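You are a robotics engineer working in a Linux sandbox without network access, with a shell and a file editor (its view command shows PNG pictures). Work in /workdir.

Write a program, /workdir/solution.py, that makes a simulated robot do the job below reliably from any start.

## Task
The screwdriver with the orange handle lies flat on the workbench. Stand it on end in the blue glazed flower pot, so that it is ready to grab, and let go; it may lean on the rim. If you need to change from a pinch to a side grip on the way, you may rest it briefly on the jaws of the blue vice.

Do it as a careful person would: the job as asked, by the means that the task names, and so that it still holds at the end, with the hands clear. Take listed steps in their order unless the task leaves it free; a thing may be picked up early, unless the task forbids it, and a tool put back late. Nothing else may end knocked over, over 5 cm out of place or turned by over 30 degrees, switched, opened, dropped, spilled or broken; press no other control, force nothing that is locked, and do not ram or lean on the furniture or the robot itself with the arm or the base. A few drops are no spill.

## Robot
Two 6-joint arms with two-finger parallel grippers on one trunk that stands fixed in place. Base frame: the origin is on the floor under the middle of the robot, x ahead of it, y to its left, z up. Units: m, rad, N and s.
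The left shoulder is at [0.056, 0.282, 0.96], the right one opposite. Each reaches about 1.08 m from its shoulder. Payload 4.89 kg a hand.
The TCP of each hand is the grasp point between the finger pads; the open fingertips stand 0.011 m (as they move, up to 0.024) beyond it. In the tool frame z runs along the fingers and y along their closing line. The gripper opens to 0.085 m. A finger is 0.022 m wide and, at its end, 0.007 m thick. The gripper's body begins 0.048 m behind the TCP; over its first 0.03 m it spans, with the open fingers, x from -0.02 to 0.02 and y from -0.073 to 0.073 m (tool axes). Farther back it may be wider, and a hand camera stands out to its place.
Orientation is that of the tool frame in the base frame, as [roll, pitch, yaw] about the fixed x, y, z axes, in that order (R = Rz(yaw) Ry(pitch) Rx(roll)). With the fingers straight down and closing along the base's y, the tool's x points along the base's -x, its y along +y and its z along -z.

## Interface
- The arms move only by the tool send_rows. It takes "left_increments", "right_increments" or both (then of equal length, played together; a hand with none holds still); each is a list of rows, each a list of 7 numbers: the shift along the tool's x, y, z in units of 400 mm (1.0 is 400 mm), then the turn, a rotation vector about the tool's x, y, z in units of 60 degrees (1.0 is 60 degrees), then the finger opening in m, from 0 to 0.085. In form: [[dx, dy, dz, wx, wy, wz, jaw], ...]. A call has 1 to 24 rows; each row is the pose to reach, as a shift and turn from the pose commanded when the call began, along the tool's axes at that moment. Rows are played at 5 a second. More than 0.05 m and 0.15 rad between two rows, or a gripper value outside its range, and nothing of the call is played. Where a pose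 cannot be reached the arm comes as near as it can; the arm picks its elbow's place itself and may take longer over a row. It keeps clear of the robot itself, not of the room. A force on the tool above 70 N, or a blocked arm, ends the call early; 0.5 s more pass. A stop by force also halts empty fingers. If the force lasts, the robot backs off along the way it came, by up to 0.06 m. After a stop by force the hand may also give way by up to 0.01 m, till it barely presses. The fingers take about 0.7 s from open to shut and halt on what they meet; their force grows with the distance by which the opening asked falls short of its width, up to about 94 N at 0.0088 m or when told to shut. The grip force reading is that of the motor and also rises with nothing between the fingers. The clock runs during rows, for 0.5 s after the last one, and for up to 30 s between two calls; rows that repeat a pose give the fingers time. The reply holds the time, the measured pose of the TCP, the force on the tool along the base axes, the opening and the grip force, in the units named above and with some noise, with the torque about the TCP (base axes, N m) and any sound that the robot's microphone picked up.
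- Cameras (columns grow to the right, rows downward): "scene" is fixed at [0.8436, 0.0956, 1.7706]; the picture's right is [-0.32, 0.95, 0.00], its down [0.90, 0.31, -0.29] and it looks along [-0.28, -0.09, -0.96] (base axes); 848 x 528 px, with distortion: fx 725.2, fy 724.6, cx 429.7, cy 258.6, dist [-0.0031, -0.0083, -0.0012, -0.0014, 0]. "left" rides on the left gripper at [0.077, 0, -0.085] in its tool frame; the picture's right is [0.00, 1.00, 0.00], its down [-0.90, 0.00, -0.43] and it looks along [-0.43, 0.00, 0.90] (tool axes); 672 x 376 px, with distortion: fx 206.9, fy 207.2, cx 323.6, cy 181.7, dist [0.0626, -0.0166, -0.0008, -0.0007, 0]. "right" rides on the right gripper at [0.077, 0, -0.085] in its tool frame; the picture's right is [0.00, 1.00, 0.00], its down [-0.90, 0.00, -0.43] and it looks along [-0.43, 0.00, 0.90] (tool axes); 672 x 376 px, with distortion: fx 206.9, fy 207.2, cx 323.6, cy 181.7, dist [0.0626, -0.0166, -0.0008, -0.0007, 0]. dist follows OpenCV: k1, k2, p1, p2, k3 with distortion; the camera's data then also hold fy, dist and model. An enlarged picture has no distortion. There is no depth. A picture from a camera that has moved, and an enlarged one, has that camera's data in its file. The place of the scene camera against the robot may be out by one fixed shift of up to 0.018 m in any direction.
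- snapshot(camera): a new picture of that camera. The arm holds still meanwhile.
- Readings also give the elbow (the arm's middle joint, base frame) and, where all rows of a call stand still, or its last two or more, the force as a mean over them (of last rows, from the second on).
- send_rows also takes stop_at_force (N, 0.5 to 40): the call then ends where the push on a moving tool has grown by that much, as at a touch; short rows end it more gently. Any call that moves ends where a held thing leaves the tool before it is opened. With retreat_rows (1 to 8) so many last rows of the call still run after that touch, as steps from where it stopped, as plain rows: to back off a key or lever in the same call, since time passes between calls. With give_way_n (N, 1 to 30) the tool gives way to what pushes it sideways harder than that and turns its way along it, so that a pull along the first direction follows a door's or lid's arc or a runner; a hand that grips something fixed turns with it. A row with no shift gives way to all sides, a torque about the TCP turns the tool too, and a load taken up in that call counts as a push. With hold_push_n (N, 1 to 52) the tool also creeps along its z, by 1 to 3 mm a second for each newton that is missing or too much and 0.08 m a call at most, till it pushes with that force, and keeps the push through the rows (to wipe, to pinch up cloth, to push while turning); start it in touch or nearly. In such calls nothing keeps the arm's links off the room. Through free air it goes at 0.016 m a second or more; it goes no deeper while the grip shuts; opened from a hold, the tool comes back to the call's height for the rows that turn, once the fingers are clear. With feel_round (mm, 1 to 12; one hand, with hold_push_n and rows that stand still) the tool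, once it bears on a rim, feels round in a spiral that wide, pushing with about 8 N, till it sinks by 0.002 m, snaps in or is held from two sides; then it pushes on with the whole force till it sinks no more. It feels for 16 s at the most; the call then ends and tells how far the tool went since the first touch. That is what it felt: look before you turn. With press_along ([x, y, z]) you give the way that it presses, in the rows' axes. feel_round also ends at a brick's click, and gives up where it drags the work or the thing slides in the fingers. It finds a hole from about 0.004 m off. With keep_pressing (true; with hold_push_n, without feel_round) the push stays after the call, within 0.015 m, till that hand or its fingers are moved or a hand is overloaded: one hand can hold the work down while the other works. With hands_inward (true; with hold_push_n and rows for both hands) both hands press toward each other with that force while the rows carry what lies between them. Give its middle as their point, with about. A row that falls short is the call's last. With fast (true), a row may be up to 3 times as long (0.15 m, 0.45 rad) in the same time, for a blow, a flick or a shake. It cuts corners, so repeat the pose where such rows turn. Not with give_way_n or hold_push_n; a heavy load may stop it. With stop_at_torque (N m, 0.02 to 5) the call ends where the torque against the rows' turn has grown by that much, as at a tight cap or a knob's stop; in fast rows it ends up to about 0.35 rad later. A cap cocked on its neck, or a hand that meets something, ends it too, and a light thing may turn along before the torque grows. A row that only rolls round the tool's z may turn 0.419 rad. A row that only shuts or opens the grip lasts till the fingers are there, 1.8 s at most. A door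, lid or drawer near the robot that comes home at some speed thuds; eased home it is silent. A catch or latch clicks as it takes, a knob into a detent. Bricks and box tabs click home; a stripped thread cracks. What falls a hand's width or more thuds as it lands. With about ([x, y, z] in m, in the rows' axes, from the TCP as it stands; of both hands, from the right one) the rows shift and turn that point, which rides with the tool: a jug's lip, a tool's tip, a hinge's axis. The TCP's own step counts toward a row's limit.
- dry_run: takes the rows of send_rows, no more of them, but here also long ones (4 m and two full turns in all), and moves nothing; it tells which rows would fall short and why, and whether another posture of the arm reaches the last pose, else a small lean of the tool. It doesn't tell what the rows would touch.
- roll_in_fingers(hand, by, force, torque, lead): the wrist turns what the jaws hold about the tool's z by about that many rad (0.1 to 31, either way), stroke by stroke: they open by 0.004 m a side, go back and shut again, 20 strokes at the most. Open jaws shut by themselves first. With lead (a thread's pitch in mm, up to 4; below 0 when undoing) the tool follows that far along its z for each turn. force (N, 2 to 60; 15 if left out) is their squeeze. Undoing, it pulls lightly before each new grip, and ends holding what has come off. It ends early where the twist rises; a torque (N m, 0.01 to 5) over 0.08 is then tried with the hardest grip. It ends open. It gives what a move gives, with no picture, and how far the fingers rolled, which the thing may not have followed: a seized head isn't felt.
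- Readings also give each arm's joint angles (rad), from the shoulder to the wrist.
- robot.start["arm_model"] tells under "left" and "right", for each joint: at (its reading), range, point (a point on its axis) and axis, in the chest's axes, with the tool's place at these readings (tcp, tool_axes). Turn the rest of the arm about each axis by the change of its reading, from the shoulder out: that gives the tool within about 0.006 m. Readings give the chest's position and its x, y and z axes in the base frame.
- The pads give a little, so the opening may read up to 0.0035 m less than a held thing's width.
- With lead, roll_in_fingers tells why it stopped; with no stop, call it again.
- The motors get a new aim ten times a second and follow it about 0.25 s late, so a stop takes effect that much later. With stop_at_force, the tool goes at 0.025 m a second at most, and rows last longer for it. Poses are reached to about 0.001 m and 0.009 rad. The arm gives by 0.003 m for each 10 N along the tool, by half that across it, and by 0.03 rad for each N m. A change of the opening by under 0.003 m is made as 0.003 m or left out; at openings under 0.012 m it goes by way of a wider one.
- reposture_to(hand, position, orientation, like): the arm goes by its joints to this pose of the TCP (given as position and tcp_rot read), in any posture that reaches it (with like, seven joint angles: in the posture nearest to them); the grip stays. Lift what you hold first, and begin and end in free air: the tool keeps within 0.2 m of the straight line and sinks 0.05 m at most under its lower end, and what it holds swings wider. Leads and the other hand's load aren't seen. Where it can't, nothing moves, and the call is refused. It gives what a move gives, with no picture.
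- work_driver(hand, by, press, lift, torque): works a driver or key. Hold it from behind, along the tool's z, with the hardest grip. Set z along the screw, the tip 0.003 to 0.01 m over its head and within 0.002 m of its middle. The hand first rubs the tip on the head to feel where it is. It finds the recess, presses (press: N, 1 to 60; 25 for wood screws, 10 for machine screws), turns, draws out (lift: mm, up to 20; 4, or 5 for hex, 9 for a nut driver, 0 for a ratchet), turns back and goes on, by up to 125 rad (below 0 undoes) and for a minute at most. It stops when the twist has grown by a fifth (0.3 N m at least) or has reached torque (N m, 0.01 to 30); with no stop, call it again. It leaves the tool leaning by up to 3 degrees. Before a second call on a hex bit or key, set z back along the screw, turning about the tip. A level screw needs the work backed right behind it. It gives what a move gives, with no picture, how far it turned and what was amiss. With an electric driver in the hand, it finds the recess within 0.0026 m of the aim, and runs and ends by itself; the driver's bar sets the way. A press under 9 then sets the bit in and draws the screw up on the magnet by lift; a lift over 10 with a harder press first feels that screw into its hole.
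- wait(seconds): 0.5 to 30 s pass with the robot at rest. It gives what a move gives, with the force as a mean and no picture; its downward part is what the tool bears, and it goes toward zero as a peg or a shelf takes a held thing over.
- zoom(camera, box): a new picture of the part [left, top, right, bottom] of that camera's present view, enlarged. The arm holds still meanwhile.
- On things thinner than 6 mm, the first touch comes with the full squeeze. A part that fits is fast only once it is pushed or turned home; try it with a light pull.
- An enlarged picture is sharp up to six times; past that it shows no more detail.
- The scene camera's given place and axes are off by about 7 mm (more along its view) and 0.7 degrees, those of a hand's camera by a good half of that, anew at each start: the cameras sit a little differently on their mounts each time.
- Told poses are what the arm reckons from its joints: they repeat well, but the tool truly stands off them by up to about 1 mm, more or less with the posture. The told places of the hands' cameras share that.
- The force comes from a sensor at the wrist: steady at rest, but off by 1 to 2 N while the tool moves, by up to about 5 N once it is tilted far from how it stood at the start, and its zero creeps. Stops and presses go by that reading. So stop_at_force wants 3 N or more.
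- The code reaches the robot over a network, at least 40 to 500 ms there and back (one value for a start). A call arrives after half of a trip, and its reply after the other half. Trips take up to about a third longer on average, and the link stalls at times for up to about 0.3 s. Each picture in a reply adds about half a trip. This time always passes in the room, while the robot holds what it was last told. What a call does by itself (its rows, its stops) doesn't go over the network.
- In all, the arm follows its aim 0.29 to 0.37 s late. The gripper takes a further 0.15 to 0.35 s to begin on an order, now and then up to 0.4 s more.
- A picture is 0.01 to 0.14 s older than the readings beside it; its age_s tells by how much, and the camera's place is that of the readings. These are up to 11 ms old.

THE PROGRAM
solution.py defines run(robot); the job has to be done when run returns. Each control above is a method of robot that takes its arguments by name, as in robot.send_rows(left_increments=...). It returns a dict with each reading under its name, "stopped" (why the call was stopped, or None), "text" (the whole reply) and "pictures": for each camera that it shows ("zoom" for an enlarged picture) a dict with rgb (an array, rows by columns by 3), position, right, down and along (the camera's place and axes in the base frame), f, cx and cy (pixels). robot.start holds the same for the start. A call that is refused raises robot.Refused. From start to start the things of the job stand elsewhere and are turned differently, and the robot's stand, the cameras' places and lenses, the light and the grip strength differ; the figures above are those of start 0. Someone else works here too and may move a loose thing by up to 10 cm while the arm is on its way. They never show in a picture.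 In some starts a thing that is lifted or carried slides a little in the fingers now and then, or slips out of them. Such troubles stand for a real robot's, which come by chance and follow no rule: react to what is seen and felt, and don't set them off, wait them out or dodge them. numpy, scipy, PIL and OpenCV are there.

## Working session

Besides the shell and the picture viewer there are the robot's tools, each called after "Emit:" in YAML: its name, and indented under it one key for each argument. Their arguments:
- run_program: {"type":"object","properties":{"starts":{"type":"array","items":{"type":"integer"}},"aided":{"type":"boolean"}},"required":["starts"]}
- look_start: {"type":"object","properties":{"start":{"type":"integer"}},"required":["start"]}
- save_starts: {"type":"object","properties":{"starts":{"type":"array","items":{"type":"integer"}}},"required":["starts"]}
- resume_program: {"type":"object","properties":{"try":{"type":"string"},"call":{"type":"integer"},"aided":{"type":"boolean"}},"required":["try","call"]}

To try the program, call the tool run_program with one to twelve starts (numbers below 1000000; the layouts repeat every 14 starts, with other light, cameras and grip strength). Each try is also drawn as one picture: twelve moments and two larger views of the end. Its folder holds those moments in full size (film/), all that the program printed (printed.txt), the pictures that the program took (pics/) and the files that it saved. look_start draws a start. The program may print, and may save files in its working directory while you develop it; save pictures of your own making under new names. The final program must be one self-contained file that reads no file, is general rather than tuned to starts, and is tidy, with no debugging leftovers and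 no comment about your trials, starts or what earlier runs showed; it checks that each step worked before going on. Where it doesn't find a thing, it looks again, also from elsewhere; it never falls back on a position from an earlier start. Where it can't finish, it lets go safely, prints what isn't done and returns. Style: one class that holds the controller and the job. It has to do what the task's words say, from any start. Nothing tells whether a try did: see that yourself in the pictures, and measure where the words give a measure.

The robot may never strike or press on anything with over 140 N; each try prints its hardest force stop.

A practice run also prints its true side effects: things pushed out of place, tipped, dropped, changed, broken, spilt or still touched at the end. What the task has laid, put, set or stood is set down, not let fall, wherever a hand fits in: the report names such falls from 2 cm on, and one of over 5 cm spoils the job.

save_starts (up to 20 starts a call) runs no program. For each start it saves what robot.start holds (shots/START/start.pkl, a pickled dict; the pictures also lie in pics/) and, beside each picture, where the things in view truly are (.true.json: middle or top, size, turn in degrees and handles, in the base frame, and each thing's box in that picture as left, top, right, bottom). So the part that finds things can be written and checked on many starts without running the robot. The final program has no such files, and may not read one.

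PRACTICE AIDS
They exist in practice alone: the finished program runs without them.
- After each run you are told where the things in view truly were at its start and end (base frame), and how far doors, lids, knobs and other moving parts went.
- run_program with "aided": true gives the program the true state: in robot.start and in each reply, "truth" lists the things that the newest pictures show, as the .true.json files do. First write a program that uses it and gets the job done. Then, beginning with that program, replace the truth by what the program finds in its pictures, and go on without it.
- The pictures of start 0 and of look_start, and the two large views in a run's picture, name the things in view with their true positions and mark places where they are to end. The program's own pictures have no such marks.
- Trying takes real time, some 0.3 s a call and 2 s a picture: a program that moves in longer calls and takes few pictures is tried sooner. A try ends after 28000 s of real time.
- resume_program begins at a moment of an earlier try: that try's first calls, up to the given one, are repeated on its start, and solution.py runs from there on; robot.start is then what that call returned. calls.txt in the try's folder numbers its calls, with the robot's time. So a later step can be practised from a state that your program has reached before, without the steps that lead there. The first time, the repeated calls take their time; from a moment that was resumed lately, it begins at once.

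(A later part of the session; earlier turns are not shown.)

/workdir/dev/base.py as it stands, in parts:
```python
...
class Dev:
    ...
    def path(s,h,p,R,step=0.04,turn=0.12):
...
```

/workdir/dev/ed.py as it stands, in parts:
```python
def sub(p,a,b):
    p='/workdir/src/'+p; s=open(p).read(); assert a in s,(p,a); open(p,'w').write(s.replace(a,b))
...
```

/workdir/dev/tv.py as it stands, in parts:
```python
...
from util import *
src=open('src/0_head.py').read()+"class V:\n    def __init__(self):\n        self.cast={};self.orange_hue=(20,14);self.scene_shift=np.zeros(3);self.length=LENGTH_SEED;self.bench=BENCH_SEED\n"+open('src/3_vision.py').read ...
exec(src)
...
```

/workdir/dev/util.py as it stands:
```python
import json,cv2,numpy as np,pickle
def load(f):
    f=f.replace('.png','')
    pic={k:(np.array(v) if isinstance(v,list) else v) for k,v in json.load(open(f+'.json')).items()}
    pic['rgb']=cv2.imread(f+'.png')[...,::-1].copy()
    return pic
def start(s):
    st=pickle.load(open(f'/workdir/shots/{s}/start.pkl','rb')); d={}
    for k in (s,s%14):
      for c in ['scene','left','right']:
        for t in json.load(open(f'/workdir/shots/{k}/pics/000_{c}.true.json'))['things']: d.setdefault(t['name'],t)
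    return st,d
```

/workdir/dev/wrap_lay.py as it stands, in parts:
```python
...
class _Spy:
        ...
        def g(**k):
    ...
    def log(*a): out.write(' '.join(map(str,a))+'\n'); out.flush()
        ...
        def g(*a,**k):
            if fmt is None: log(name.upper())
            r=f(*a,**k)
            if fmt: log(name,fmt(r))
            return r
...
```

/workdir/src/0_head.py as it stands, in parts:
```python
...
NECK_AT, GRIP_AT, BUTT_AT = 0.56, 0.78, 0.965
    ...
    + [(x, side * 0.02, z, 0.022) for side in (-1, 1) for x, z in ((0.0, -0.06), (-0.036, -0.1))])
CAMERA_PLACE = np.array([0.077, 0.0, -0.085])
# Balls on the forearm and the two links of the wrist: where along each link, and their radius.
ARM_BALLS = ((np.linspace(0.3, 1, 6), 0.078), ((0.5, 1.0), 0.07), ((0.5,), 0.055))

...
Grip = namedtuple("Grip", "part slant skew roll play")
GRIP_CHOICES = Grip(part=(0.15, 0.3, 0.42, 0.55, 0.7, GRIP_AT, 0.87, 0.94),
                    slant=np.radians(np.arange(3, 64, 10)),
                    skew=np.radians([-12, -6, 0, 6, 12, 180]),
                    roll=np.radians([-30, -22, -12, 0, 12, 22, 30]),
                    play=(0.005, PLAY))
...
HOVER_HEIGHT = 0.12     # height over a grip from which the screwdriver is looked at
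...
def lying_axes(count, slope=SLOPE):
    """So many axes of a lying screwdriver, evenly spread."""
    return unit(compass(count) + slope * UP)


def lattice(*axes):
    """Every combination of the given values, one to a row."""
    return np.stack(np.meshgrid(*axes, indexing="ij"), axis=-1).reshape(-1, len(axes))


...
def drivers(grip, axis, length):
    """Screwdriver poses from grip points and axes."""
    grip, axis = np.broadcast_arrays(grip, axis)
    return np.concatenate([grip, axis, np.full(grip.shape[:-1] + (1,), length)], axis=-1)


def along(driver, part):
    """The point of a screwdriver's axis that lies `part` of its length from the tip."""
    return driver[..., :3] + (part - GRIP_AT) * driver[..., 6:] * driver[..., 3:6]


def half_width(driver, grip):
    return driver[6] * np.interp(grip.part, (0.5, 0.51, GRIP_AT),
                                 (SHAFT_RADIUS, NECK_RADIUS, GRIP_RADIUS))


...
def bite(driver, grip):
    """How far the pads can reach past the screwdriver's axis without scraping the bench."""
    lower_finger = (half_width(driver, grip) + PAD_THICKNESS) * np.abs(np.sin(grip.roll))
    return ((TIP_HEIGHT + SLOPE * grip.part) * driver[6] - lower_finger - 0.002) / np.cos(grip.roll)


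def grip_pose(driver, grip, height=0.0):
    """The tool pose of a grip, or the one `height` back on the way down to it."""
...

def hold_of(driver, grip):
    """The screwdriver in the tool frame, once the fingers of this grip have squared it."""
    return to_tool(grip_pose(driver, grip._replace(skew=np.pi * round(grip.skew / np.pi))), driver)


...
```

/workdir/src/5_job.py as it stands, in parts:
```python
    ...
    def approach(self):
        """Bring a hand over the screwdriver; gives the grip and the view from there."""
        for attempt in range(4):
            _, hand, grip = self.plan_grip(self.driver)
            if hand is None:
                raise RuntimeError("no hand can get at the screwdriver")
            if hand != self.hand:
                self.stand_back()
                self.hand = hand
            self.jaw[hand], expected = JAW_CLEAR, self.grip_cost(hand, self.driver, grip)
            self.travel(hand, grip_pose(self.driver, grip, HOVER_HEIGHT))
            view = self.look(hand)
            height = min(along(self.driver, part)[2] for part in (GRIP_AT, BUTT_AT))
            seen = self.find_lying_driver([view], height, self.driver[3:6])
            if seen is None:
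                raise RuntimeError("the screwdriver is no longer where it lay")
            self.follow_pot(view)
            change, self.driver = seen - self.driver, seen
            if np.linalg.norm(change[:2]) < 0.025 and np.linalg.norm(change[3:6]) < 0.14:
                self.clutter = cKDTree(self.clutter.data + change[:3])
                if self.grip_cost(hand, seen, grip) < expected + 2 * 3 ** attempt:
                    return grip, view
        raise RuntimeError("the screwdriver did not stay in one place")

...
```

```bash
cd /workdir && cat src/1_arm.py src/2_motion.py src/4_plan.py
```

```text
class ScrewdriverJob:
    """The controller and the job.  A step that fails raises RuntimeError with the reason."""

    def __init__(self, robot):
        self.robot = robot
        self.reading = robot.start
        self.arms = {hand: self.measure_arm(robot.start["arm_model"][hand]) for hand in HANDS}
        self.aim = {hand: self.tool(hand) for hand in HANDS}
        self.jaw = {hand: JAW_WIDE for hand in HANDS}
        self.cast = {}                      # each camera's colour cast
        self.scene_shift = np.zeros(3)      # correction of the scene camera's place
        self.side_shift = {}                # correction of a hand camera's place, to its right
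        self.bench = BENCH_SEED
        self.length = LENGTH_SEED
        self.pot = None
        self.driver = None                  # the screwdriver where it last lay
        self.home = None                    # the place where its handle was first seen
        self.held = None                    # the screwdriver in the tool frame, while held
        self.gripped = None                 # its first axis there, as it lay and as it looked,
                                            # and the picture rows of its handle's two ends
        self.taken_at = None                # the tool pose at which it was last taken
        self.tried = []                     # tool poses of grips that came to nothing
        self.hand = None                    # the hand at work
        self.clutter = cKDTree(np.empty((0, 3)))    # points on the other things on the bench

    # ------------------------------------------------------------------ arm geometry

    def measure_arm(self, model):
        point, axis = np.array(model["point"]), np.array(model["axis"])
        return SimpleNamespace(
            shoulder=point[0] + self.robot.start["chest position"],
            upper=np.linalg.norm(np.cross(point[3] - point[1], axis[1])),
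            fore=np.linalg.norm(np.cross(point[4] - point[3], axis[1])),
            inset=abs((point[5] - point[0]) @ axis[1]),
            wrist=abs((point[6] - point[5]) @ axis[5]),
            hand=abs((model["tcp"] - point[5]) @ axis[6]),
            limits=np.delete(model["range"], 2, axis=0))

    def joints(self, hand, tool, least_bend=0.0):
        """The six joint angles for tool poses, elbow up; beyond reach it keeps `least_bend`."""
        arm, side = self.arms[hand], SIDE[hand]
        position, rotation = tool
        x, y, z = np.moveaxis(rotation, -1, 0)
        wrist = position - arm.hand * z - arm.shoulder
        out = np.maximum(np.hypot(wrist[..., 0], wrist[..., 1]), arm.inset)
        heading = np.arctan2(wrist[..., 1], wrist[..., 0]) - np.arcsin(side * arm.inset / out)
        ahead, aside = level(heading), level(heading + np.pi / 2)
        link = unit(np.cross(z, aside))
        end = wrist - arm.wrist * link
        run, rise = dot(end, ahead), end[..., 2]
        elbow = np.arccos(np.clip((run ** 2 + rise ** 2 - arm.upper ** 2 - arm.fore ** 2)
                                  / (2 * arm.upper * arm.fore), -1, np.cos(least_bend)))
        lift = np.arctan2(run, rise) - np.arctan2(arm.fore * np.sin(elbow),
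                                                  arm.upper + arm.fore * np.cos(elbow))
        return np.stack([side * heading, lift, elbow,
                         lift + elbow + np.arctan2(link[..., 2], dot(link, ahead)),
                         np.arccos(np.clip(side * dot(z, aside), -1, 1)),
                         side * np.arctan2(dot(y, link), -dot(x, link))], axis=-1)

    def links(self, hand, angles):
        """For joint angles: the tool pose, and the arm's corners from elbow to wrist."""
        arm, side = self.arms[hand], SIDE[hand]
        ahead, aside = level(side * angles[..., 0]), level(side * angles[..., 0] + np.pi / 2)
        lift, bend, pitch, swing, roll = np.moveaxis(angles[..., 1:, None], -2, 0)
        elbow = arm.shoulder + arm.upper * (np.sin(lift) * ahead + np.cos(lift) * UP)
        end = elbow + arm.fore * (np.sin(lift + bend) * ahead + np.cos(lift + bend) * UP)
        link = np.cos(pitch - lift - bend) * ahead + np.sin(pitch - lift - bend) * UP
        corner = end + side * arm.inset * aside
        wrist = corner + arm.wrist * link
        z = side * np.cos(swing) * aside + np.sin(swing) * np.cross(aside, link)
        x = np.sin(side * roll) * np.cross(link, z) - np.cos(roll) * link
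        return (wrist + arm.hand * z, frame(x, z)), np.stack([elbow, end, corner, wrist], axis=-2)

    def balls(self, hand, tool, opening=JAW_CLEAR):
        """Middles and radii of balls that cover hand and forearm at these tool poses."""
        position, rotation = tool
        corners = self.links(hand, self.joints(hand, tool))[1]
        middles = [position[..., None, :] + HAND_BALLS[:, :3] @ np.swapaxes(rotation, -1, -2)]
        outward = np.multiply.outer(opening / 2, FOLLOW)[..., None] * rotation[..., None, :, 1]
        middles[0][..., :len(FOLLOW), :] += outward
        radii = list(HAND_BALLS[:, 3])
        for k, (parts, radius) in enumerate(ARM_BALLS):
            start, end = corners[..., k:k + 1, :], corners[..., k + 1:k + 2, :]
            middles.append(start + np.array(parts)[:, None] * (end - start))
            radii += [radius] * len(parts)
        return np.concatenate(middles, axis=-2), np.array(radii)

    def distance_to_things(self, points):
        """How far points are from the pot and from the other things on the bench."""
        distance = np.minimum(self.clutter.query(points, distance_upper_bound=0.12)[0], 0.2)
        if self.pot is not None:
            height = (points[..., 2] - self.pot[2]) / self.pot[3]
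            radius = self.pot[3] * np.interp(height, *np.transpose(POT_OUTLINE))
            out = np.linalg.norm(points[..., :2] - self.pot[:2], axis=-1) - radius
            over = (height - POT_HEIGHT) * self.pot[3]
            distance = np.minimum(distance, np.where((out > 0) & (over > 0), np.hypot(out, over),
                                                     np.maximum(out, over)))
        return distance

    def room_around(self, driver, lying=False):
        """The least room around a screwdriver at these poses; unless it lies, also under it."""
        parts = np.linspace(0, 1, 7)
        points = along(driver[..., None, :], parts[:, None])
        room = self.distance_to_things(points)
        if not lying:
            room = np.minimum(room, points[..., 2] - self.bench)
        return room.min(-1) - GRIP_RADIUS * self.length

    def clearance(self, middles, radii):
        """The least room around an arm's balls; only the fingers may go down to the bench."""
        height = middles[..., 2] - self.bench
        height[..., :len(FINGER_BALLS)] = np.inf
        height[..., len(HAND_BALLS):] -= 0.03
        return (np.minimum(height, self.distance_to_things(middles)) - radii).min(-1)

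    def lookout(self, hand):
        """The tool pose at which a hand waits, out of the way and with the bench in view."""
        inward = level(np.array(0.3 * SIDE[hand]))
        return (self.arms[hand].shoulder + [0.46, 0.0, 0.29],
                frame(-inward, -UP) @ turn([0, 1, 0], -0.55))

    # ------------------------------------------------------------------ motion

    def tool(self, hand):
        return (np.array(self.reading[f"{hand}_position"]),
                Rotation.from_euler("xyz", self.reading[f"{hand}_tcp_rot"]).as_matrix())

    def play(self, hand, tools, jaws=None, **options):
        """Send a row for each tool pose.  Gives why the robot stopped early, or None."""
        steps = list(zip(tools, [self.jaw[hand]] * len(tools) if jaws is None else jaws))
        for first in range(0, len(steps), 24):
            batch = steps[first:first + 24]
            origin, axes = self.aim[hand]
            rows = [np.concatenate([(position - origin) @ axes / 0.4,
                                    Rotation.from_matrix(axes.T @ rotation).as_rotvec() * 3 / np.pi,
                                    [jaw]]).tolist() for (position, rotation), jaw in batch]
            self.reading = self.robot.send_rows(**{f"{hand}_increments": rows}, **options)
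            goal, self.jaw[hand] = batch[-1]
            stopped = self.reading["stopped"]
            arrived = not stopped and self.is_at(hand, goal, 0.003)
            self.aim[hand] = goal if arrived else self.tool(hand)
            if self.held is not None and (self.reading[f"{self.hand}_grip_width"] < 0.001
                                          or "left the tool" in (stopped or "")):
                self.held = None
                raise RuntimeError("the screwdriver slipped out of the fingers")
            if stopped or not self.is_at(hand, goal, 0.012):
                return stopped or "it fell short"
        return None

    def is_at(self, hand, tool, within):
        position, rotation = self.tool(hand)
        return max(np.linalg.norm(position - tool[0]),
                   0.2 * Rotation.from_matrix(rotation.T @ tool[1]).magnitude()) < within

    def spaced(self, hand, tools, step):
        """Poses at most `step` apart that lead from the present aim through the given ones."""
        positions = np.array([tool[0] for tool in [self.aim[hand], *tools]])
        turns = Rotation.from_matrix([tool[1] for tool in [self.aim[hand], *tools]])
        rows = np.maximum(np.linalg.norm(np.diff(positions, axis=0), axis=1) / step,
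                          (turns[:-1].inv() * turns[1:]).magnitude() / min(0.14, 6 * step))
        rows = np.concatenate([[0.0], np.cumsum(rows + 1e-6)])
        wanted = np.linspace(0, rows[-1], int(np.ceil(rows[-1])) + 1)[1:]
        return list(zip(np.transpose([np.interp(wanted, rows, p) for p in positions.T]),
                        Slerp(rows, turns)(wanted).as_matrix()))

    def move(self, hand, *tools, step=0.04):
        """Go through free air along straight lines, and come to rest."""
        path = self.spaced(hand, tools, step)
        if stopped := self.play(hand, path + path[-1:]):
            raise RuntimeError(f"the {hand} hand did not arrive ({stopped})")

    def travel(self, hand, goal):
        """Go to a pose within the joints' ranges, rising over what is in the way.

        The screwdriver is carried low and at an easy pace.
        """
        if self.is_at(hand, goal, 0.002):
            return
        loaded = self.held is not None and hand == self.hand
        angles = np.linspace(self.joints(hand, self.aim[hand]), self.joints(hand, goal), 40)
        positions, rotations = self.links(hand, angles)[0]
        lifts = np.arange(-0.1 if loaded else 0.0, 0.25, 0.01)
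        tools = positions[:, None] + lifts[:, None] * UP, rotations[:, None]
        room = np.minimum(self.clearance(*self.balls(hand, tools)),
                          tools[0][..., 2] - self.bench - (0.025 if loaded else 0.07))
        if loaded:
            room = np.minimum(room, self.room_around(to_base(tools, self.held)))
        needed = positions[:, 2] + lifts[np.argmax(np.minimum(room, 0.02), axis=1)]
        needed[[0, -1]] = positions[[0, -1], 2]
        apart = np.linalg.norm(positions[:, None, :2] - positions[:, :2], axis=-1)
        apart += 0.1 * np.abs(angles[:, None] - angles).max(-1)
        positions[:, 2] = (needed - apart).max(1)
        angles = self.joints(hand, (positions[1:-1], rotations[1:-1]), least_bend=0.2)
        self.move(hand, *zip(*self.links(hand, angles)[0]), goal, step=0.028 if loaded else 0.04)

    def set_jaw(self, hand, opening, rows=1):
        jaws = np.linspace(self.reading[f"{hand}_grip_width"], opening, rows + 1)[1:]
        self.play(hand, [self.aim[hand]] * rows, np.clip(jaws, 0.0, JAW_WIDE))

    def feel_to(self, hand, *tools, step, force):
        """Go slowly through these poses; tells whether the hand met something on the way."""
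        stopped = self.play(hand, self.spaced(hand, tools, step), stop_at_force=force)
        if stopped and "force on the tool changed" not in stopped:
            raise RuntimeError(f"the {hand} hand could not go on ({stopped})")
        return bool(stopped)

    def map_clutter(self, views):
        """Mark the space over the grey bench that is coloured in every view that shows it.

        Only what is blue throughout, like the vice, may be tall.
        """
        points = lattice(np.arange(*SEARCH_X, 0.01), np.arange(*SEARCH_Y, 0.01),
                         self.bench + np.arange(0.02, 0.14, 0.0185))
        shown, coloured, blue = np.zeros((3, len(points)))
        for view in views:
            tinted = (view.sat > 0.2) & (view.sat * view.value > 9)
            view.tinted, view.bluish = (
                cv2.erode(cv2.dilate(mask.astype(np.uint8), np.ones((9, 9))), np.ones((7, 7)))
                for mask in (tinted, tinted & (np.abs(view.hue - 210) < 40)))
            _, dark = cv2.connectedComponents(np.uint8(view.value < 0.5 * np.median(view.value)))
            fingers = np.isin(dark, dark[-1]) & (dark > 0) & (view.camera in HANDS)
            view.open = cv2.erode(np.uint8(~fingers), np.ones((7, 7))) | view.tinted
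            pixels = self.project(view, points)
            shown += self.sample(view, "open", pixels)
            coloured += self.sample(view, "tinted", pixels)
            blue += self.sample(view, "bluish", pixels)
        own = cKDTree(along(self.driver, np.linspace(0, 1, 12)[:, None])[:, :2])
        other = ((shown >= 2) & (own.query(points[:, :2])[0] > 0.03)
                 & (np.linalg.norm(points[:, :2] - self.pot[:2], axis=1) > self.pot[3] + 0.02))
        low = other & (coloured == shown) & (points[:, 2] < self.bench + 0.06)
        tall = other & (blue == shown)
        footing = cKDTree(points[tall & (points[:, 2] < self.bench + 0.03), :2])
        keep = low | tall & (footing.query(points[:, :2], distance_upper_bound=0.1)[0] < 0.1)
        self.clutter = cKDTree(points[keep])

    # ------------------------------------------------------------------ planning

    def strain(self, hand, tools, entries=None, opening=JAW_CLEAR):
        """The cost of going straight from the entries to these tool poses; infinite if it can't."""
        other = HANDS[hand == "left"]
        idle = cKDTree(self.balls(other, self.lookout(other))[0])
        low, high = self.arms[hand].limits.T
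        way = np.linspace(tools[0], entries[0], 6) if entries else tools[0][None], tools[1]
        angles, balls = self.joints(hand, way), self.balls(hand, way, opening)
        spare = np.minimum(angles - low, high - angles).min((0, -1))
        bend, swing = angles[..., 2], np.sin(angles[..., 4]).min(0)
        to_idle = idle.query(balls[0], distance_upper_bound=0.2)[0].min(-1) - 0.12
        room = np.minimum(self.clearance(*balls), to_idle).min(0)
        possible = ((spare > 0.05) & (bend[0] > 0.3) & (bend[-1] > 0.16) & (swing > 0.45)
                    & (room > -0.008))
        cost = (ramp(spare, 0.25, 0.05) + 2 * np.mean(ramp(bend, 0.7, 0.2) ** 2, axis=0)
                + 2 * ramp(swing, 0.8, 0.45) ** 2
                + 3 * ramp(room, 0.035, 0.0) ** 2 + 20 * ramp(room, 0.007, -0.008))
        return np.where(possible, cost, np.inf)

    def leaning_poses(self, azimuth, back=SEAT_BACK, gap=SEAT_GAP):
        """The screwdriver leaning in the pot toward these azimuths, `gap` off the rim."""
        radius, toward = self.pot[3], level(azimuth)
        run, rise = (back + POT_MOUTH) * radius - gap, (POT_HEIGHT - POT_FLOOR) * radius
        lean = np.arctan2(run, rise) - np.arcsin(NECK_RADIUS * self.length / np.hypot(run, rise))
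        axis = np.cos(lean) * UP + np.sin(lean) * toward
        tip = self.pot[:3] + radius * (POT_FLOOR * UP - back * toward)
        return drivers(tip + GRIP_AT * self.length * axis, axis, self.length)

    @staticmethod
    def tool_for(driver, held, spin):
        """Tool poses that give the held screwdriver these poses; at spin 0 the hand is on top."""
        rotation = frame(driver[..., 3:6], -UP) @ turn([1, 0, 0], spin) @ frame(held[3:6], UP).T
        return driver[..., :3] - rotation @ held[:3], rotation

    def plan_placing(self, hand, held):
        """The cost of the best way to set the screwdriver in the pot, its azimuth and spin.

        The handle should rather lean over the bench than toward its edge.
        """
        azimuth, spin = np.radians(lattice(np.arange(0, 360, 15), np.arange(-120, 121, 20))).T
        if np.linalg.norm(held[:3]) > 0.05 or held[3] > 0:
            return np.inf, 0.0, 0.0
        tools = self.tool_for(self.leaning_poses(azimuth), held, spin)
        cost = (self.strain(hand, tools, shifted(tools, ENTRY_HEIGHT * UP)) + 0.3 * spin ** 2
                + 0.8 * ramp(np.cos(azimuth), 0.7, -1.0))
        best = np.argmin(cost)
        return cost[best], azimuth[best], spin[best]

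    def grip_cost(self, hand, driver, grip):
        """The cost of making these grips; those like one that came to nothing cost more."""
        position, rotation = tools = grip_pose(driver, grip)
        cost = self.strain(hand, tools, grip_pose(driver, grip, HOVER_HEIGHT),
                           2 * (half_width(driver, grip) + grip.play))
        for tried in self.tried:
            cost += 6 * ramp(np.linalg.norm(position - tried[0], axis=-1)
                             + 0.03 * np.linalg.norm(rotation - tried[1], axis=(-2, -1)), 0.06, 0.0)
        return cost + awkwardness(grip)

    def plan_grip(self, driver):
        """The best (cost, hand, grip), counting what it takes to get from there to the pot."""
        rows = lattice(*GRIP_CHOICES)
        rows = rows[bite(driver, Grip(*rows.T)) > 0.2 * half_width(driver, Grip(*rows.T))]
        best, onward = (np.inf, None, None), {}
        for batch in np.array_split(rows[np.argsort(awkwardness(Grip(*rows.T)))], 20):
            if awkwardness(Grip(*batch[0])) >= best[0]:
                break
            options = [(cost, hand, Grip(*row)) for hand in HANDS
                       for cost, row in zip(self.grip_cost(hand, driver, Grip(*batch.T)), batch)]
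            for cost, hand, grip in sorted(options):
                if cost >= best[0]:
                    break
                kind = hand, grip.part, grip.slant, grip.skew > np.pi / 2
                if kind not in onward:
                    onward[kind] = min(self.plan_placing(hand, hold_of(driver, grip))[0]
                                       + 3 * abs(grip.slant - np.pi / 4), REGRIP_COST + grip.slant)
                if cost + onward[kind] < best[0]:
                    best = cost + onward[kind], hand, grip
        return best

    def lying_height(self):
        return self.bench + (TIP_HEIGHT + SLOPE * GRIP_AT) * self.length

    def plan_laying(self):
        """The tool pose that lays the screwdriver in the open for a better grip, or None.

        It is laid flat if the arm can do that, and otherwise butt first.
        """
        hand, nearest = self.hand, min(self.home[0], self.pot[0])
        aside = self.home[1], self.pot[1] - 0.17, self.pot[1] + 0.17
        places = lattice(nearest + np.linspace(0.03, 0.15, 4),
                         np.linspace(min(aside), max(aside), 12), [self.lying_height()])
        axes = np.vstack([lying_axes(12, slope) for slope in (SLOPE, -0.25, -0.5)])[:, None]
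        poses = drivers(places - (BUTT_AT - GRIP_AT) * self.length * axes * UP, axes, self.length)
        tools = self.tool_for(poses, self.held, 0.0)
        costs = (self.strain(hand, tools, shifted(tools, 0.08 * UP)) - 20 * axes[..., 2]
                 + 50 * ramp(self.room_around(poses, lying=True), 0.06, -0.01) ** 2
                 + 5 * np.abs(places[:, :2] - [nearest + 0.07, self.home[1]]).sum(1)
                 - axes @ self.aim[hand][1] @ self.held[3:6])
        least, place = np.inf, None
        for cost, options, flat in zip(costs, poses, np.tile(lying_axes(12), (3, 1))):
            best = np.argmin(cost)
            if cost[best] < least:
                onward = min(self.plan_grip(drivers(places[best], flat, self.length))[0], 30)
                if cost[best] + onward < least:
                    least, place = cost[best] + onward, self.tool_for(options[best], self.held, 0.0)
        return place
```

```bash
cd /workdir/dev && ls && cat mv.py sum.sh wrap.py && cat wrap_lay.py | tail -30 && python3 mv.py 029_start80:0,3,15,17
```

```text
base.py
cal.py
cal2.py
cal3.py
cal4.py
col.py
ed.py
exp2.py
fa.py
grid.py
hard.py
hard2.py
mc.py
mv.py
off.py
ov.py
prof.py
q1.py
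q46.py
q49.py
rl.py
rl2.py
rl3.py
rl4.py
seat.py
sl.py
slide.py
sum.sh
t8.py
tall.py
tc.py
tf.py
th.py
th2.py
th3.py
th4.py
th5.py
tipv.py
tlp.py
tp.py
tsl.py
tv.py
tv2.py
util.py
vice.py
wrap.py
wrap_drop.py
wrap_lay.py
wrap_scr.py
from off import *
# mv.py run:where-or-indices ... : montage of recorded pictures with true outlines
out=[]
for a in sys.argv[1:]:
    run,sel=a.split(':'); D=rec(run); J=job(D['start'])
    for r in D['rec'][:3]: J.make_view(r['cam'],r['pic'])
    idx=list(map(int,sel.split(','))) if sel[0] in '-0123456789' else [i for i,r in enumerate(D['rec']) if sel in r['where'] and r['cam']==r['hand']]
    for i in idx:
        r=D['rec'][i]; v=J.make_view(r['cam'],r['pic']); im=r['pic']['rgb'][...,::-1].copy(); P=lambda x:tuple(J.project(v,x).round().astype(int).tolist()); txt=''
        if r['T'] and 'cross screwdriver' in r['T']:
            d=true_driver(r['T']['cross screwdriver']); p=true_pot(r['T'])
            for part in J.pot_parts(p):
                for a,b in J.outline(v,part,False): cv2.line(im,P(part[a]),P(part[b]),(0,255,0),1)
            cv2.circle(im,P(along(d,0)),3,(0,0,255),1); txt=' pot %.2f drv %.2f'%(J.pot_scores(v,p[None])[0],J.driver_scores(v,d[None])[0])
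        im=cv2.resize(im,(672,376)); cv2.putText(im,f'{run} {i} {r["cam"]}'+txt,(5,15),0,.5,(0,255,255)); out.append(im)
while len(out)%3: out.append(0*out[0])
cv2.imwrite('/workdir/my/m.png',np.vstack([np.hstack(out[i:i+3]) for i in range(0,len(out),3)]))
#!/bin/bash
for d in $(ls -d /workdir/runs/$1_start* | sort -V); do echo "== $(basename $d)"; grep -E 'MOVED|SEAT|END|left the tool|stands_in_pot \(np.True|line_up|plan_|PRINT (Tr|N)|LAY' $d/log.txt | sed -e 's/cross screwdriver/sd/; s/, dtype=float32//; s/array//g; s/stands_in_pot (np.True_,/ok/; s/PRINT Trying again//' | awk '/^LAY/{l=12;print;next} l>0&&/^plan_grip/{l--;next} /^SEAT/{s=1;print;next} s&&/^MOVED sd/{s=0;next} {print}' | uniq | cut -c1-130 | head -${2:-14} | tr '\n' ';' | tr -s ' '; echo; done


# ---- development wrapper: logging only
import pickle
class _Spy:
    def __init__(s,robot,log): s._r=robot; s.start=robot.start; s.Refused=robot.Refused; s.log=log; s.T={}; s.rec=[]; s.last=robot.start; s.n=0; s.job=None
    def __getattr__(s,name):
        f=getattr(s._r,name)
        def g(**k):
            r=f(**k); s.n+=1
            if 'time_s' in r: s.last=r
            for t in r.get('truth',[]) if r['pictures'] else []:
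                o=s.T.get(t['name']); s.T[t['name']]=t; c='centre' if 'centre' in t else 'top'
                if o and t['name']!='glazed flower pot' and np.linalg.norm(np.array(o[c])-t[c])>0.003 and (t['name']!='cross screwdriver' or s.job.held is None): s.log('MOVED',t['name'],o[c],t[c],o.get('yaw'),t.get('yaw'))
            for c,p in r['pictures'].items():
                q={a:b for a,b in p.items() if a!='rgb'}; q['png']=cv2.imencode('.png',p['rgb'])[1]
                import inspect
                s.rec.append(dict(cam=c,pic=q,T=dict(s.T),held=s.job.held is not None,hand=s.job.hand,where=[f.function for f in inspect.stack()[2:5]],r={a:b for a,b in s.last.items() if a not in('pictures','truth','text')}))
                s.log('  #%d pic %d %s'%(s.n,len(s.rec)-1,c))
            if name=='send_rows':
                h='left' if 'left_increments' in k else 'right'
                ex={a:b for a,b in r.items() if a not in s.start and 'allow' not in a and 'mean' not in a and 'stopped' not in a}
                s.log('  #%d t%.1f %s n%d %s w%.4f f%.0f F%s %s %s'%(s.n,r['time_s'],h[0],len(k[h+'_increments']),r[h+'_position'],r[h+'_grip_width'],r[h+'_finger_force'],r[h+'_contact_force'],(r['stopped'] or '').replace('the force on the tool changed by as much as was asked','TOUCH').split('; the commanded')[0],ex or ''))
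            return r
        return g
def _td(T):
    sd=T['cross screwdriver']
    c=np.array(sd['centre']); h=np.array(sd['handles'][0]); L=sd['size'][0]; yaw=np.radians(sd['yaw']); tilt=np.radians(sd['tilt'])
    if sd['tilt']==0: a,z=-level(yaw),UP
    else:
        e,r=lattice(np.arcsin(unit(h-c)[2])+np.arange(-.08,.08,.002),np.radians(np.arange(0,181,1.))).T
        a=-np.cos(e)[:,None]*level(yaw)+np.sin(e)[:,None]*UP; u=np.sin(e)[:,None]*level(yaw)+np.cos(e)[:,None]*UP; w=level(yaw+np.pi/2)
        z=np.cos(r)[:,None]*u+np.sin(r)[:,None]*w*(-np.sign((h-c)@w))
        k=np.argmin((((h-c)-L*(.277*a-.006*z))**2).sum(1)/.0004**2+((np.arccos(z[:,2])-tilt)/.005)**2+(r>.2)*3); a,z=a[k],(z[k] if r[k]>.5 else u[k])
    butt=c+.44*L*a; a=unit(a+.0575*z)
    return drivers(butt-(.94-GRIP_AT)*L*a,a,L)
def _tp(T):
    t=T['blue pot']; R=T['glazed flower pot']['size'][0]/2 if 'glazed flower pot' in T else t['size'][0]*1.06
    return np.array([t['top'][0],t['top'][1],t['top'][2]-0.005,R])
def run(robot):
    np.set_printoptions(suppress=True,linewidth=200,precision=3)
    out=open('log.txt','w')
    def log(*a): out.write(' '.join(map(str,a))+'\n'); out.flush()
    import builtins
    def both(*a): log('PRINT',*a); builtins.print(*a)
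    globals()['print']=both
    spy=_Spy(robot,log); J=ScrewdriverJob(spy); spy.job=J
    mm=lambda v:np.round(np.asarray(v)*1000,1)
    def derr(d):
        if d is None: return None
        if 'cross screwdriver' not in spy.T: return d
        t=_td(spy.T); return 'grip err %s tip err %s dL %s'%(mm((d-t)[:3]),mm(along(d,0)-along(t,0)),mm(d[6]-t[6]))
    def perr(p):
        if p is None: return None
        return 'err %s'%mm(p-_tp(spy.T)) if 'blue pot' in spy.T else p
    def heldinfo(r):
        if J.held is None: return None
        tl=J.tool(J.hand); f=lambda h:'%s %.1f'%(mm(h[:3]),np.degrees(np.arctan2(-h[5],-h[3])))
        return '%s est %s'%(r,f(J.held))+(' true %s '%f(to_tool(tl,_td(spy.T)))+derr(to_base(tl,J.held))+' pot %s'%perr(J.pot) if spy.T else '')
    def hook(name,fmt):
        if not hasattr(J,name): return
        f=getattr(J,name)
        def g(*a,**k):
            if fmt is None: log(name.upper())
            r=f(*a,**k)
            if fmt: log(name,fmt(r))
            return r
        setattr(J,name,g)
    hook('locate_pot',lambda p:'%s shift %s'%(perr(p),mm(J.scene_shift))); hook('find_lying_driver',derr); [hook(n,lambda b:b[1] and (round(float(b[0]),2),b[1],float(b[2][0]),np.degrees(b[2][1:4]),float(b[2][4]))) for n in ('plan_grip','plan_fetching')]
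    hook('follow_pot',lambda r:perr(J.pot)); hook('follow_held',heldinfo); hook('stands_in_pot',lambda r:(r,getattr(J,'debug',''))); hook('line_up',lambda r:np.degrees(r[:2]))
    for n in ('survey','pick_up','set_in_pot','lay_down','get_clear'): hook(n,None)
    lg=J.let_go
    def let_go():
        if 'truth' in robot.start: J.look(J.hand)
        log('LET_GO',heldinfo(''))
        if spy.T: t=_td(spy.T); log('SEAT lean %.0f tip'%np.degrees(np.arccos(t[5])),mm(along(t,0)-_tp(spy.T)[:3]))
        lg()
    J.let_go=let_go
    try: J.run()
    finally:
        if spy.T:
            t=_td(spy.T); log('END lean %.0f tip'%np.degrees(np.arccos(t[5])),mm(along(t,0)-_tp(spy.T)[:3]))
        pickle.dump(dict(rec=spy.rec,start={a:b for a,b in robot.start.items() if a!='pictures'}),open('rec.pkl','wb'))
        tl=J.tool(J.hand); f=lambda h:'%s %.1f'%(mm(h[:3]),np.degrees(np.arctan2(-h[5],-h[3])))
        return '%s est %s'%(r,f(J.held))+(' true %s '%f(to_tool(tl,_td(spy.T)))+derr(to_base(tl,J.held))+' pot %s'%perr(J.pot) if spy.T else '')
    def hook(name,fmt):
        if not hasattr(J,name): return
        f=getattr(J,name)
        def g(*a,**k):
            if fmt is None: log(name.upper())
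            r=f(*a,**k)
            if fmt: log(name,fmt(r))
            return r
        setattr(J,name,g)
    hook('locate_pot',lambda p:'%s shift %s'%(perr(p),mm(J.scene_shift))); hook('find_lying_driver',derr); [hook(n,lambda b:b[1] and (round(float(b[0]),2),b[1],float(b[2][0]),np.degrees(b[2][1:4]),float(b[2][4]))) for n in ('plan_grip','plan_fetching')]
    hook('follow_pot',lambda r:perr(J.pot)); hook('follow_held',heldinfo); hook('stands_in_pot',lambda r:(r,getattr(J,'debug',''))); hook('line_up',lambda r:np.degrees(r[:2]))
    for n in ('survey','pick_up','set_in_pot','lay_down','get_clear'): hook(n,None)
    lg=J.let_go
    def let_go():
        if 'truth' in robot.start: J.look(J.hand)
        log('LET_GO',heldinfo(''))
        if spy.T: t=_td(spy.T); log('SEAT lean %.0f tip'%np.degrees(np.arccos(t[5])),mm(along(t,0)-_tp(spy.T)[:3]))
        lg()
    J.let_go=let_go
    keep=GRIP_CHOICES; lo=J.lift_off; k=int(robot.start['pictures']['scene']['position'][0]*1e4)%3
    globals()['GRIP_CHOICES']=[keep._replace(part=(.3,.42)),keep._replace(part=(.15,.3),slant=keep.slant[2:]),keep._replace(part=(.42,))][k]
    def lift_off(): globals()['GRIP_CHOICES']=keep; lo()
    J.lift_off=lift_off
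    try: J.run()
    finally:
        if spy.T:
            t=_td(spy.T); log('END lean %.0f tip'%np.degrees(np.arccos(t[5])),mm(along(t,0)-_tp(spy.T)[:3]))
        pickle.dump(dict(rec=spy.rec,start={a:b for a,b in robot.start.items() if a!='pictures'}),open('rec.pkl','wb'))
```

View /workdir/my/m.png

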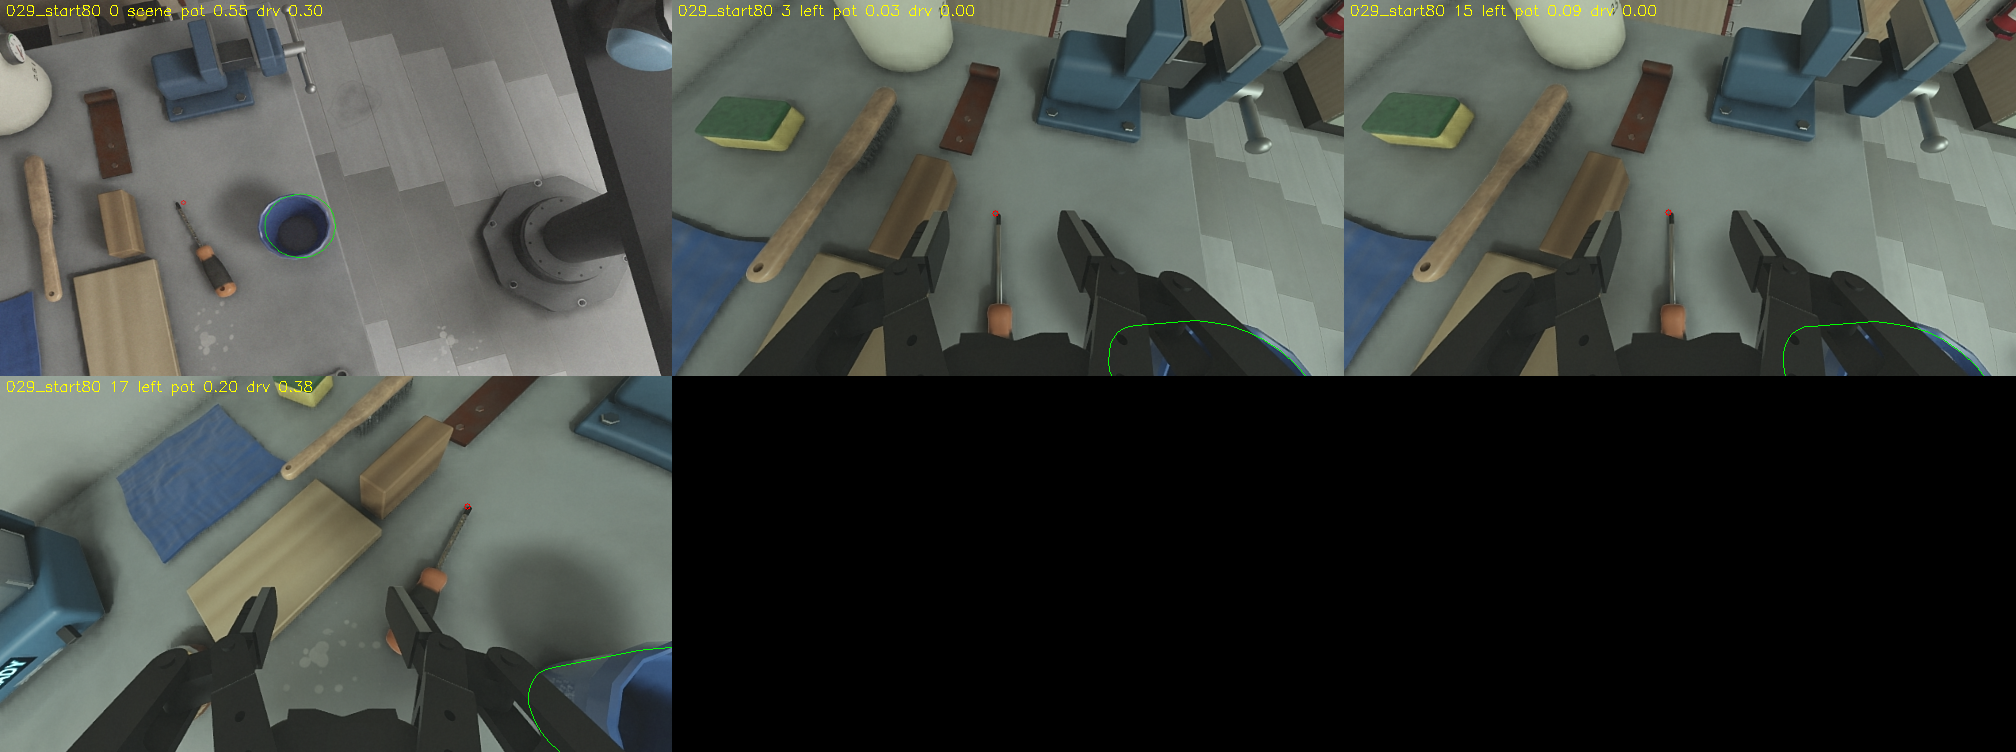

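```bash
cd /workdir/dev && cat off.py | head -40; cat > vis.py <<'E'
import re,glob,collections,numpy as np
# grips that were really driven to, and what came of them
C=collections.defaultdict(collections.Counter)
for f in sorted(glob.glob('/workdir/runs/0*/log.txt')):
    if int(f.split('/')[-2][:3])<14: continue
    L=open(f).read().split('\n')
    for i,l in enumerate(L):
        m=re.match(r"plan_grip \(([\d.]+), '(\w+)', ([\d.]+), array\(\[(.*)\]\), ([\d.]+)\)",l)
        if not m or not L[i+1].startswith('  #'): continue
        k=i-1
        while L[k].startswith('plan_grip'): k-=1
        if L[k].startswith('LAY'): continue
        s,sk,r=[float(x) for x in m[4].split(',')]
        res='?'
        for x in L[i+1:]:
            if x.startswith('PRINT'): res=x[20:70]; break
            if x.startswith('plan_grip'): res='replan'; break
            if x.startswith('follow_held'): res='ok'; break
        C[float(m[3]),s,sk>90][res]+=1
def ang(p,s,h,at=1.0):
    s=np.radians(s); L=.197
    return np.degrees(np.arctan2((at-p)*L*np.cos(s)+h*np.sin(s)+.088,-(at-p)*L*np.sin(s)+h*np.cos(s)+.108))
for k in sorted(C): print(k,'' if k[2] else '%.0f %.0f'%(ang(*k[:2],.11),ang(*k[:2],0)),dict(C[k]))
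E
python3 vis.py
```

```text
import sys,time,glob; sys.path.insert(0,'/workdir/dev')
from util import *
exec(''.join(open(f).read() for f in sorted(glob.glob('/workdir/src/*.py'))))
np.set_printoptions(suppress=True,linewidth=200,precision=3)
def true_driver(sd):
    c=np.array(sd['centre']); h=np.array(sd['handles'][0]); L=sd['size'][0]; yaw=np.radians(sd['yaw']); tilt=np.radians(sd['tilt'])
    if sd['tilt']==0: a,z=-level(yaw),UP
    else:
        e,r=lattice(np.arcsin(unit(h-c)[2])+np.arange(-.08,.08,.002),np.radians(np.arange(0,181,1.))).T
        a=-np.cos(e)[:,None]*level(yaw)+np.sin(e)[:,None]*UP; u=np.sin(e)[:,None]*level(yaw)+np.cos(e)[:,None]*UP; w=level(yaw+np.pi/2)
        z=np.cos(r)[:,None]*u+np.sin(r)[:,None]*w*(-np.sign((h-c)@w))
        k=np.argmin((((h-c)-L*(.277*a-.006*z))**2).sum(1)/.0004**2+((np.arccos(z[:,2])-tilt)/.005)**2+(r>.2)*3); a,z=a[k],(z[k] if r[k]>.5 else u[k])
    butt=c+.44*L*a; a=unit(a+.0575*z)
    return drivers(butt-(.94-GRIP_AT)*L*a,a,L)
def true_pot(T):
    t=T['blue pot']; R=T['glazed flower pot']['size'][0]/2 if 'glazed flower pot' in T else t['size'][0]*1.06
    return np.array([t['top'][0],t['top'][1],t['top'][2]-0.005,R])
def true_vice(T):
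    if 'bench vice jaw' not in T: return np.array([[0.75,-0.3,0.9]])
    J=np.array(T['bench vice jaw']['centre'])-[0,0,.081]; a=unit(np.array(T['bench vice jaw']['axis'])); M=np.array([a,np.cross(UP,a),UP])
    B=[((-0.025,0.025),(-0.058,0.058),(0.04,0.13)),((0.075,0.115),(-0.058,0.058),(0.0,0.13)),((0.115,0.185),(-0.04,0.04),(0,0.09)),((0.035,0.2),(-0.072,0.072),(0,0.018)),((-0.06,-0.04),(-0.095,0.095),(0.045,0.065))]
    return J+np.vstack([lattice(*[np.linspace(*r,6) for r in b]) for b in B])@M
def job(st): return ScrewdriverJob(SimpleNamespace(start=st))
def rec(run):
    D=pickle.load(open(glob.glob(f'/workdir/runs/{run}/**/rec.pkl',recursive=True)[0],'rb'))
    for r in D['rec']: r['pic']['rgb']=cv2.imdecode(r['pic'].pop('png'),1)
    return D
(0.15, 13.0, True)  {'ok': 1, 'replan': 1}
(0.15, 23.0, True)  {'ok': 1}
(0.15, 33.0, True)  {'replan': 2, 'the fingers did not shut on the screwdriver.': 1}
(0.15, 43.0, True)  {'the screwdriver is no longer where it lay.': 1}
(0.15, 63.0, True)  {'the fingers did not shut on the screwdriver.': 1}
(0.3, 23.0, False) 59 76 {'replan': 1}
(0.3, 53.0, False) 76 91 {'the screwdriver is no longer where it lay.': 11, 'replan': 1}
(0.3, 63.0, True)  {'the fingers did not shut on the screwdriver.': 2, 'ok': 2}
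(0.42, 3.0, False) 44 63 {'ok': 3, 'the screwdriver is no longer where it lay.': 2}
(0.42, 3.0, True)  {'ok': 2}
(0.42, 13.0, False) 50 68 {'ok': 2}
(0.42, 13.0, True)  {'ok': 1}
(0.42, 33.0, True)  {'replan': 1}
(0.42, 63.0, True)  {'ok': 1}
(0.7, 3.0, False) 35 54 {'ok': 2}
(0.7, 23.0, False) 45 59 {'replan': 2}
(0.78, 3.0, False) 32 51 {'ok': 5}
(0.78, 13.0, False) 37 53 {'ok': 6, 'the screwdriver is no longer under the hand.': 1}
(0.78, 23.0, False) 42 55 {'the screwdriver is no longer under the hand.': 4, 'ok': 6}
(0.78, 33.0, False) 46 56 {'ok': 7, 'the screwdriver is no longer under the hand.': 1}
(0.78, 43.0, False) 51 57 {'ok': 28, 'replan': 5, 'the screwdriver is no longer under the hand.': 6, 'the screwdriver is no longer where it lay.': 11}
(0.87, 3.0, False) 29 47 {'ok': 2}
(0.87, 13.0, False) 33 48 {'ok': 1}
(0.87, 43.0, False) 47 50 {'ok': 3, 'replan': 1}
(0.94, 13.0, False) 30 43 {'ok': 1}
(0.94, 23.0, False) 35 44 {'the hand met something over the screwdriver.': 1}
(0.94, 33.0, False) 39 44 {'the fingers did not shut on the screwdriver.': 1}
(0.94, 43.0, False) 44 44 {'ok': 4, 'the screwdriver is no longer where it lay.': 1}
(0.94, 53.0, False) 48 44 {'ok': 1}
```

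```bash
cd /workdir && grep -c "no longer where it lay" runs/0*/log.txt | grep -v ':0'; echo; grep -c "no longer under the hand" runs/0*/log.txt | grep -v ':0'; cat dev/ed.py
```

```text
runs/011_start8/log.txt:1
runs/012_start15/log.txt:5
runs/023_start49/log.txt:11
runs/024_start65/log.txt:3
runs/029_start80/log.txt:12

runs/010_start0/log.txt:1
runs/011_start1/log.txt:1
runs/011_start12/log.txt:1
runs/011_start4/log.txt:1
runs/011_start5/log.txt:1
runs/011_start6/log.txt:1
runs/012_start13/log.txt:1
runs/012_start18/log.txt:1
runs/012_start19/log.txt:1
runs/012_start20/log.txt:1
runs/012_start22/log.txt:1
runs/012_start23/log.txt:1
runs/017_start27/log.txt:1
runs/017_start28/log.txt:1
runs/017_start29/log.txt:1
runs/017_start30/log.txt:1
runs/017_start35/log.txt:1
runs/021_start37/log.txt:1
runs/021_start39/log.txt:1
runs/021_start43/log.txt:1
runs/021_start46/log.txt:1
runs/021_start47/log.txt:1
runs/023_start49/log.txt:1
runs/023_start51/log.txt:1
runs/023_start52/log.txt:1
runs/023_start53/log.txt:1
runs/023_start59/log.txt:1
runs/023_start60/log.txt:1
runs/024_start61/log.txt:1
runs/024_start62/log.txt:1
runs/024_start65/log.txt:1
runs/024_start66/log.txt:1
runs/024_start74/log.txt:1
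def sub(p,a,b):
    p='/workdir/src/'+p; s=open(p).read(); assert a in s,(p,a); open(p,'w').write(s.replace(a,b))
def between(p,a,b,new):
    p='/workdir/src/'+p; s=open(p).read(); i=s.index(a); j=s.index(b,i) if b else len(s); open(p,'w').write(s[:i]+new+s[j:])
```

```bash
cd /workdir && grep -vE '^  #' runs/023_start49/log.txt | cut -c1-160 | head -70; cd dev; python3 mv.py 023_start49:approach
```

```text
MOVED cross screwdriver [0.926, -0.115, 0.891] [0.909, -0.028, 0.891] 15.0 17.0
scramble: the screwdriver is no longer under the hand
SCRAMBLE to [ 0.929 -0.171  0.883] 84.36789246953718
scramble: the left hand did not arrive (it fell short)
SCRAMBLE to [ 0.965 -0.17   0.883] 112.02778821943888
scramble: the left hand did not arrive (it fell short)
SCRAMBLE to [ 0.933 -0.108  0.883] -144.75716161627088
scramble: the left hand did not arrive (it fell short)
SCRAMBLE to [ 0.939 -0.037  0.883] 81.33843960731726
scramble: the left hand did not arrive (it fell short)
SCRAMBLE to [0.951 0.045 0.883] 109.37054337077618
scramble: the left hand did not arrive (it fell short)
SCRAMBLE to [ 0.974 -0.082  0.883] -110.15397458759529
scramble: the left hand did not arrive (it fell short)
SCRAMBLE to [ 0.943 -0.157  0.883] 94.56063799024002
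scramble: the left hand did not arrive (it fell short)
SURVEY
MOVED cross screwdriver [0.927, -0.021, 0.902] [0.602, -0.448, 0.003] 14.0 -115.0
locate_pot err [ 2.8  0.4  0.  -1.6] shift [11.9  4.6 -0. ]
stands_in_pot (np.False_, '')
PICK_UP
find_lying_driver grip err [  80.2 -149.3  876.5] tip err [  62.3 -152.4  875.2] dL 14.2
plan_grip (0.96, 'right', 0.78, array([43.,  0.,  0.]), 0.012)
find_lying_driver None
PRINT Trying again: the screwdriver is no longer where it lay.
GET_CLEAR
SURVEY
locate_pot err [ 3.   0.1  0.  -1.5] shift [12.   4.3 -0. ]
stands_in_pot (np.False_, '')
PICK_UP
find_lying_driver None
find_lying_driver None
find_lying_driver None
find_lying_driver None
find_lying_driver None
PRINT Trying again: the screwdriver was not found.
GET_CLEAR
SURVEY
locate_pot err [ 3.4  0.1  0.3 -1.6] shift [12.3  4.5 -0. ]
stands_in_pot (np.False_, '')
PICK_UP
find_lying_driver None
find_lying_driver None
find_lying_driver None
find_lying_driver None
find_lying_driver None
PRINT Trying again: the screwdriver was not found.
GET_CLEAR
SURVEY
locate_pot err [ 2.9 -0.   0.2 -1.5] shift [11.9  4.3 -0. ]
stands_in_pot (np.False_, '')
PICK_UP
find_lying_driver grip err [  71.1 -147.7  881.1] tip err [  74.2 -156.9  880.1] dL 9.2
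plan_grip (0.96, 'right', 0.78, array([43.,  0.,  0.]), 0.012)
find_lying_driver None
PRINT Trying again: the screwdriver is no longer where it lay.
GET_CLEAR
SURVEY
locate_pot err [ 3.1 -0.1 -0.  -1.4] shift [12.1  4.1 -0. ]
stands_in_pot (np.False_, '')
PICK_UP
find_lying_driver None
find_lying_driver None
find_lying_driver None
find_lying_driver None
find_lying_driver None
PRINT Trying again: the screwdriver was not found.
GET_CLEAR
SURVEY
locate_pot err [ 3.3  0.2 -0.3 -1.4] shift [12.3  4.3 -0. ]
```

```bash
cd /workdir/dev && python3 - <<'E'
from ed import *
sub('0_head.py','''CAMERA_PLACE = np.array([0.077, 0.0, -0.085])
''','''CAMERA_PLACE = np.array([0.077, 0.0, -0.085])
CAMERA_SWEEP = 1.05     # beyond this angle from the tool's z, the gripper's body blocks the view
''')
sub('0_head.py','''def hold_of(driver, grip):''','''def usable(driver, grips):
    """Whether the pads get a hold with these grips, and the camera can see the whole handle."""
    position, rotation = grip_pose(driver, grips, np.where(grips.part > 0.5, 0.01, HOVER_HEIGHT))
    x, _, z = (np.einsum("ni,nij->nj", along(driver, BUTT_AT) - position, rotation)
               - CAMERA_PLACE).T
    holds = bite(driver, grips) > 0.2 * half_width(driver, grips)
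    return holds & (np.arctan2(-x, z) < CAMERA_SWEEP)


def hold_of(driver, grip):''')
sub('4_plan.py','''rows[bite(driver, Grip(*rows.T)) > 0.2 * half_width(driver, Grip(*rows.T))]''','''rows[usable(driver, Grip(*rows.T))]''')
sub('5_job.py','''            if seen is None:
                raise RuntimeError("the screwdriver is no longer where it lay")
''','''            if seen is None:
                self.tried.append(grip_pose(self.driver, grip))
                raise RuntimeError("the screwdriver does not show where it lay")
''')
E
python3 - <<'E'
import sys; sys.path.insert(0,'/workdir/dev')
from off import *
d=drivers(np.array([.9,0,.893]),lying_axes(4)[1],.197)
rows=lattice(*GRIP_CHOICES); g=Grip(*rows.T); u=usable(d,g)
for p in GRIP_CHOICES.part:
    print(p,[int(u[(g.part==p)&(g.slant==s)&(g.skew<1)].sum()) for s in GRIP_CHOICES.slant],[int(u[(g.part==p)&(g.slant==s)&(g.skew>1)].sum()) for s in GRIP_CHOICES.slant])
E
cd /workdir; awk 'length>100 {print FILENAME": "FNR}' src/*.py; cat src/*.py dev/wrap_lay.py > solution.py; python3 -m py_compile solution.py; python3 -m pyflakes --version
```

```text
0.15 [30, 30, 8, 0, 0, 0, 0] [6, 6, 6, 6, 6, 6, 6]
0.3 [70, 70, 70, 0, 0, 0, 0] [14, 14, 14, 14, 14, 14, 14]
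0.42 [70, 70, 70, 70, 0, 0, 0] [14, 14, 14, 14, 14, 14, 14]
0.55 [30, 30, 0, 0, 0, 0, 0] [6, 6, 6, 6, 6, 6, 6]
0.7 [30, 30, 30, 30, 28, 0, 0] [6, 6, 6, 6, 6, 6, 6]
0.78 [30, 30, 30, 30, 30, 30, 30] [6, 6, 6, 6, 6, 6, 6]
0.87 [50, 50, 50, 50, 50, 50, 50] [10, 10, 10, 10, 10, 10, 10]
0.94 [50, 50, 50, 50, 50, 50, 50] [10, 10, 10, 10, 10, 10, 10]
python3.13: No module named pyflakes
```

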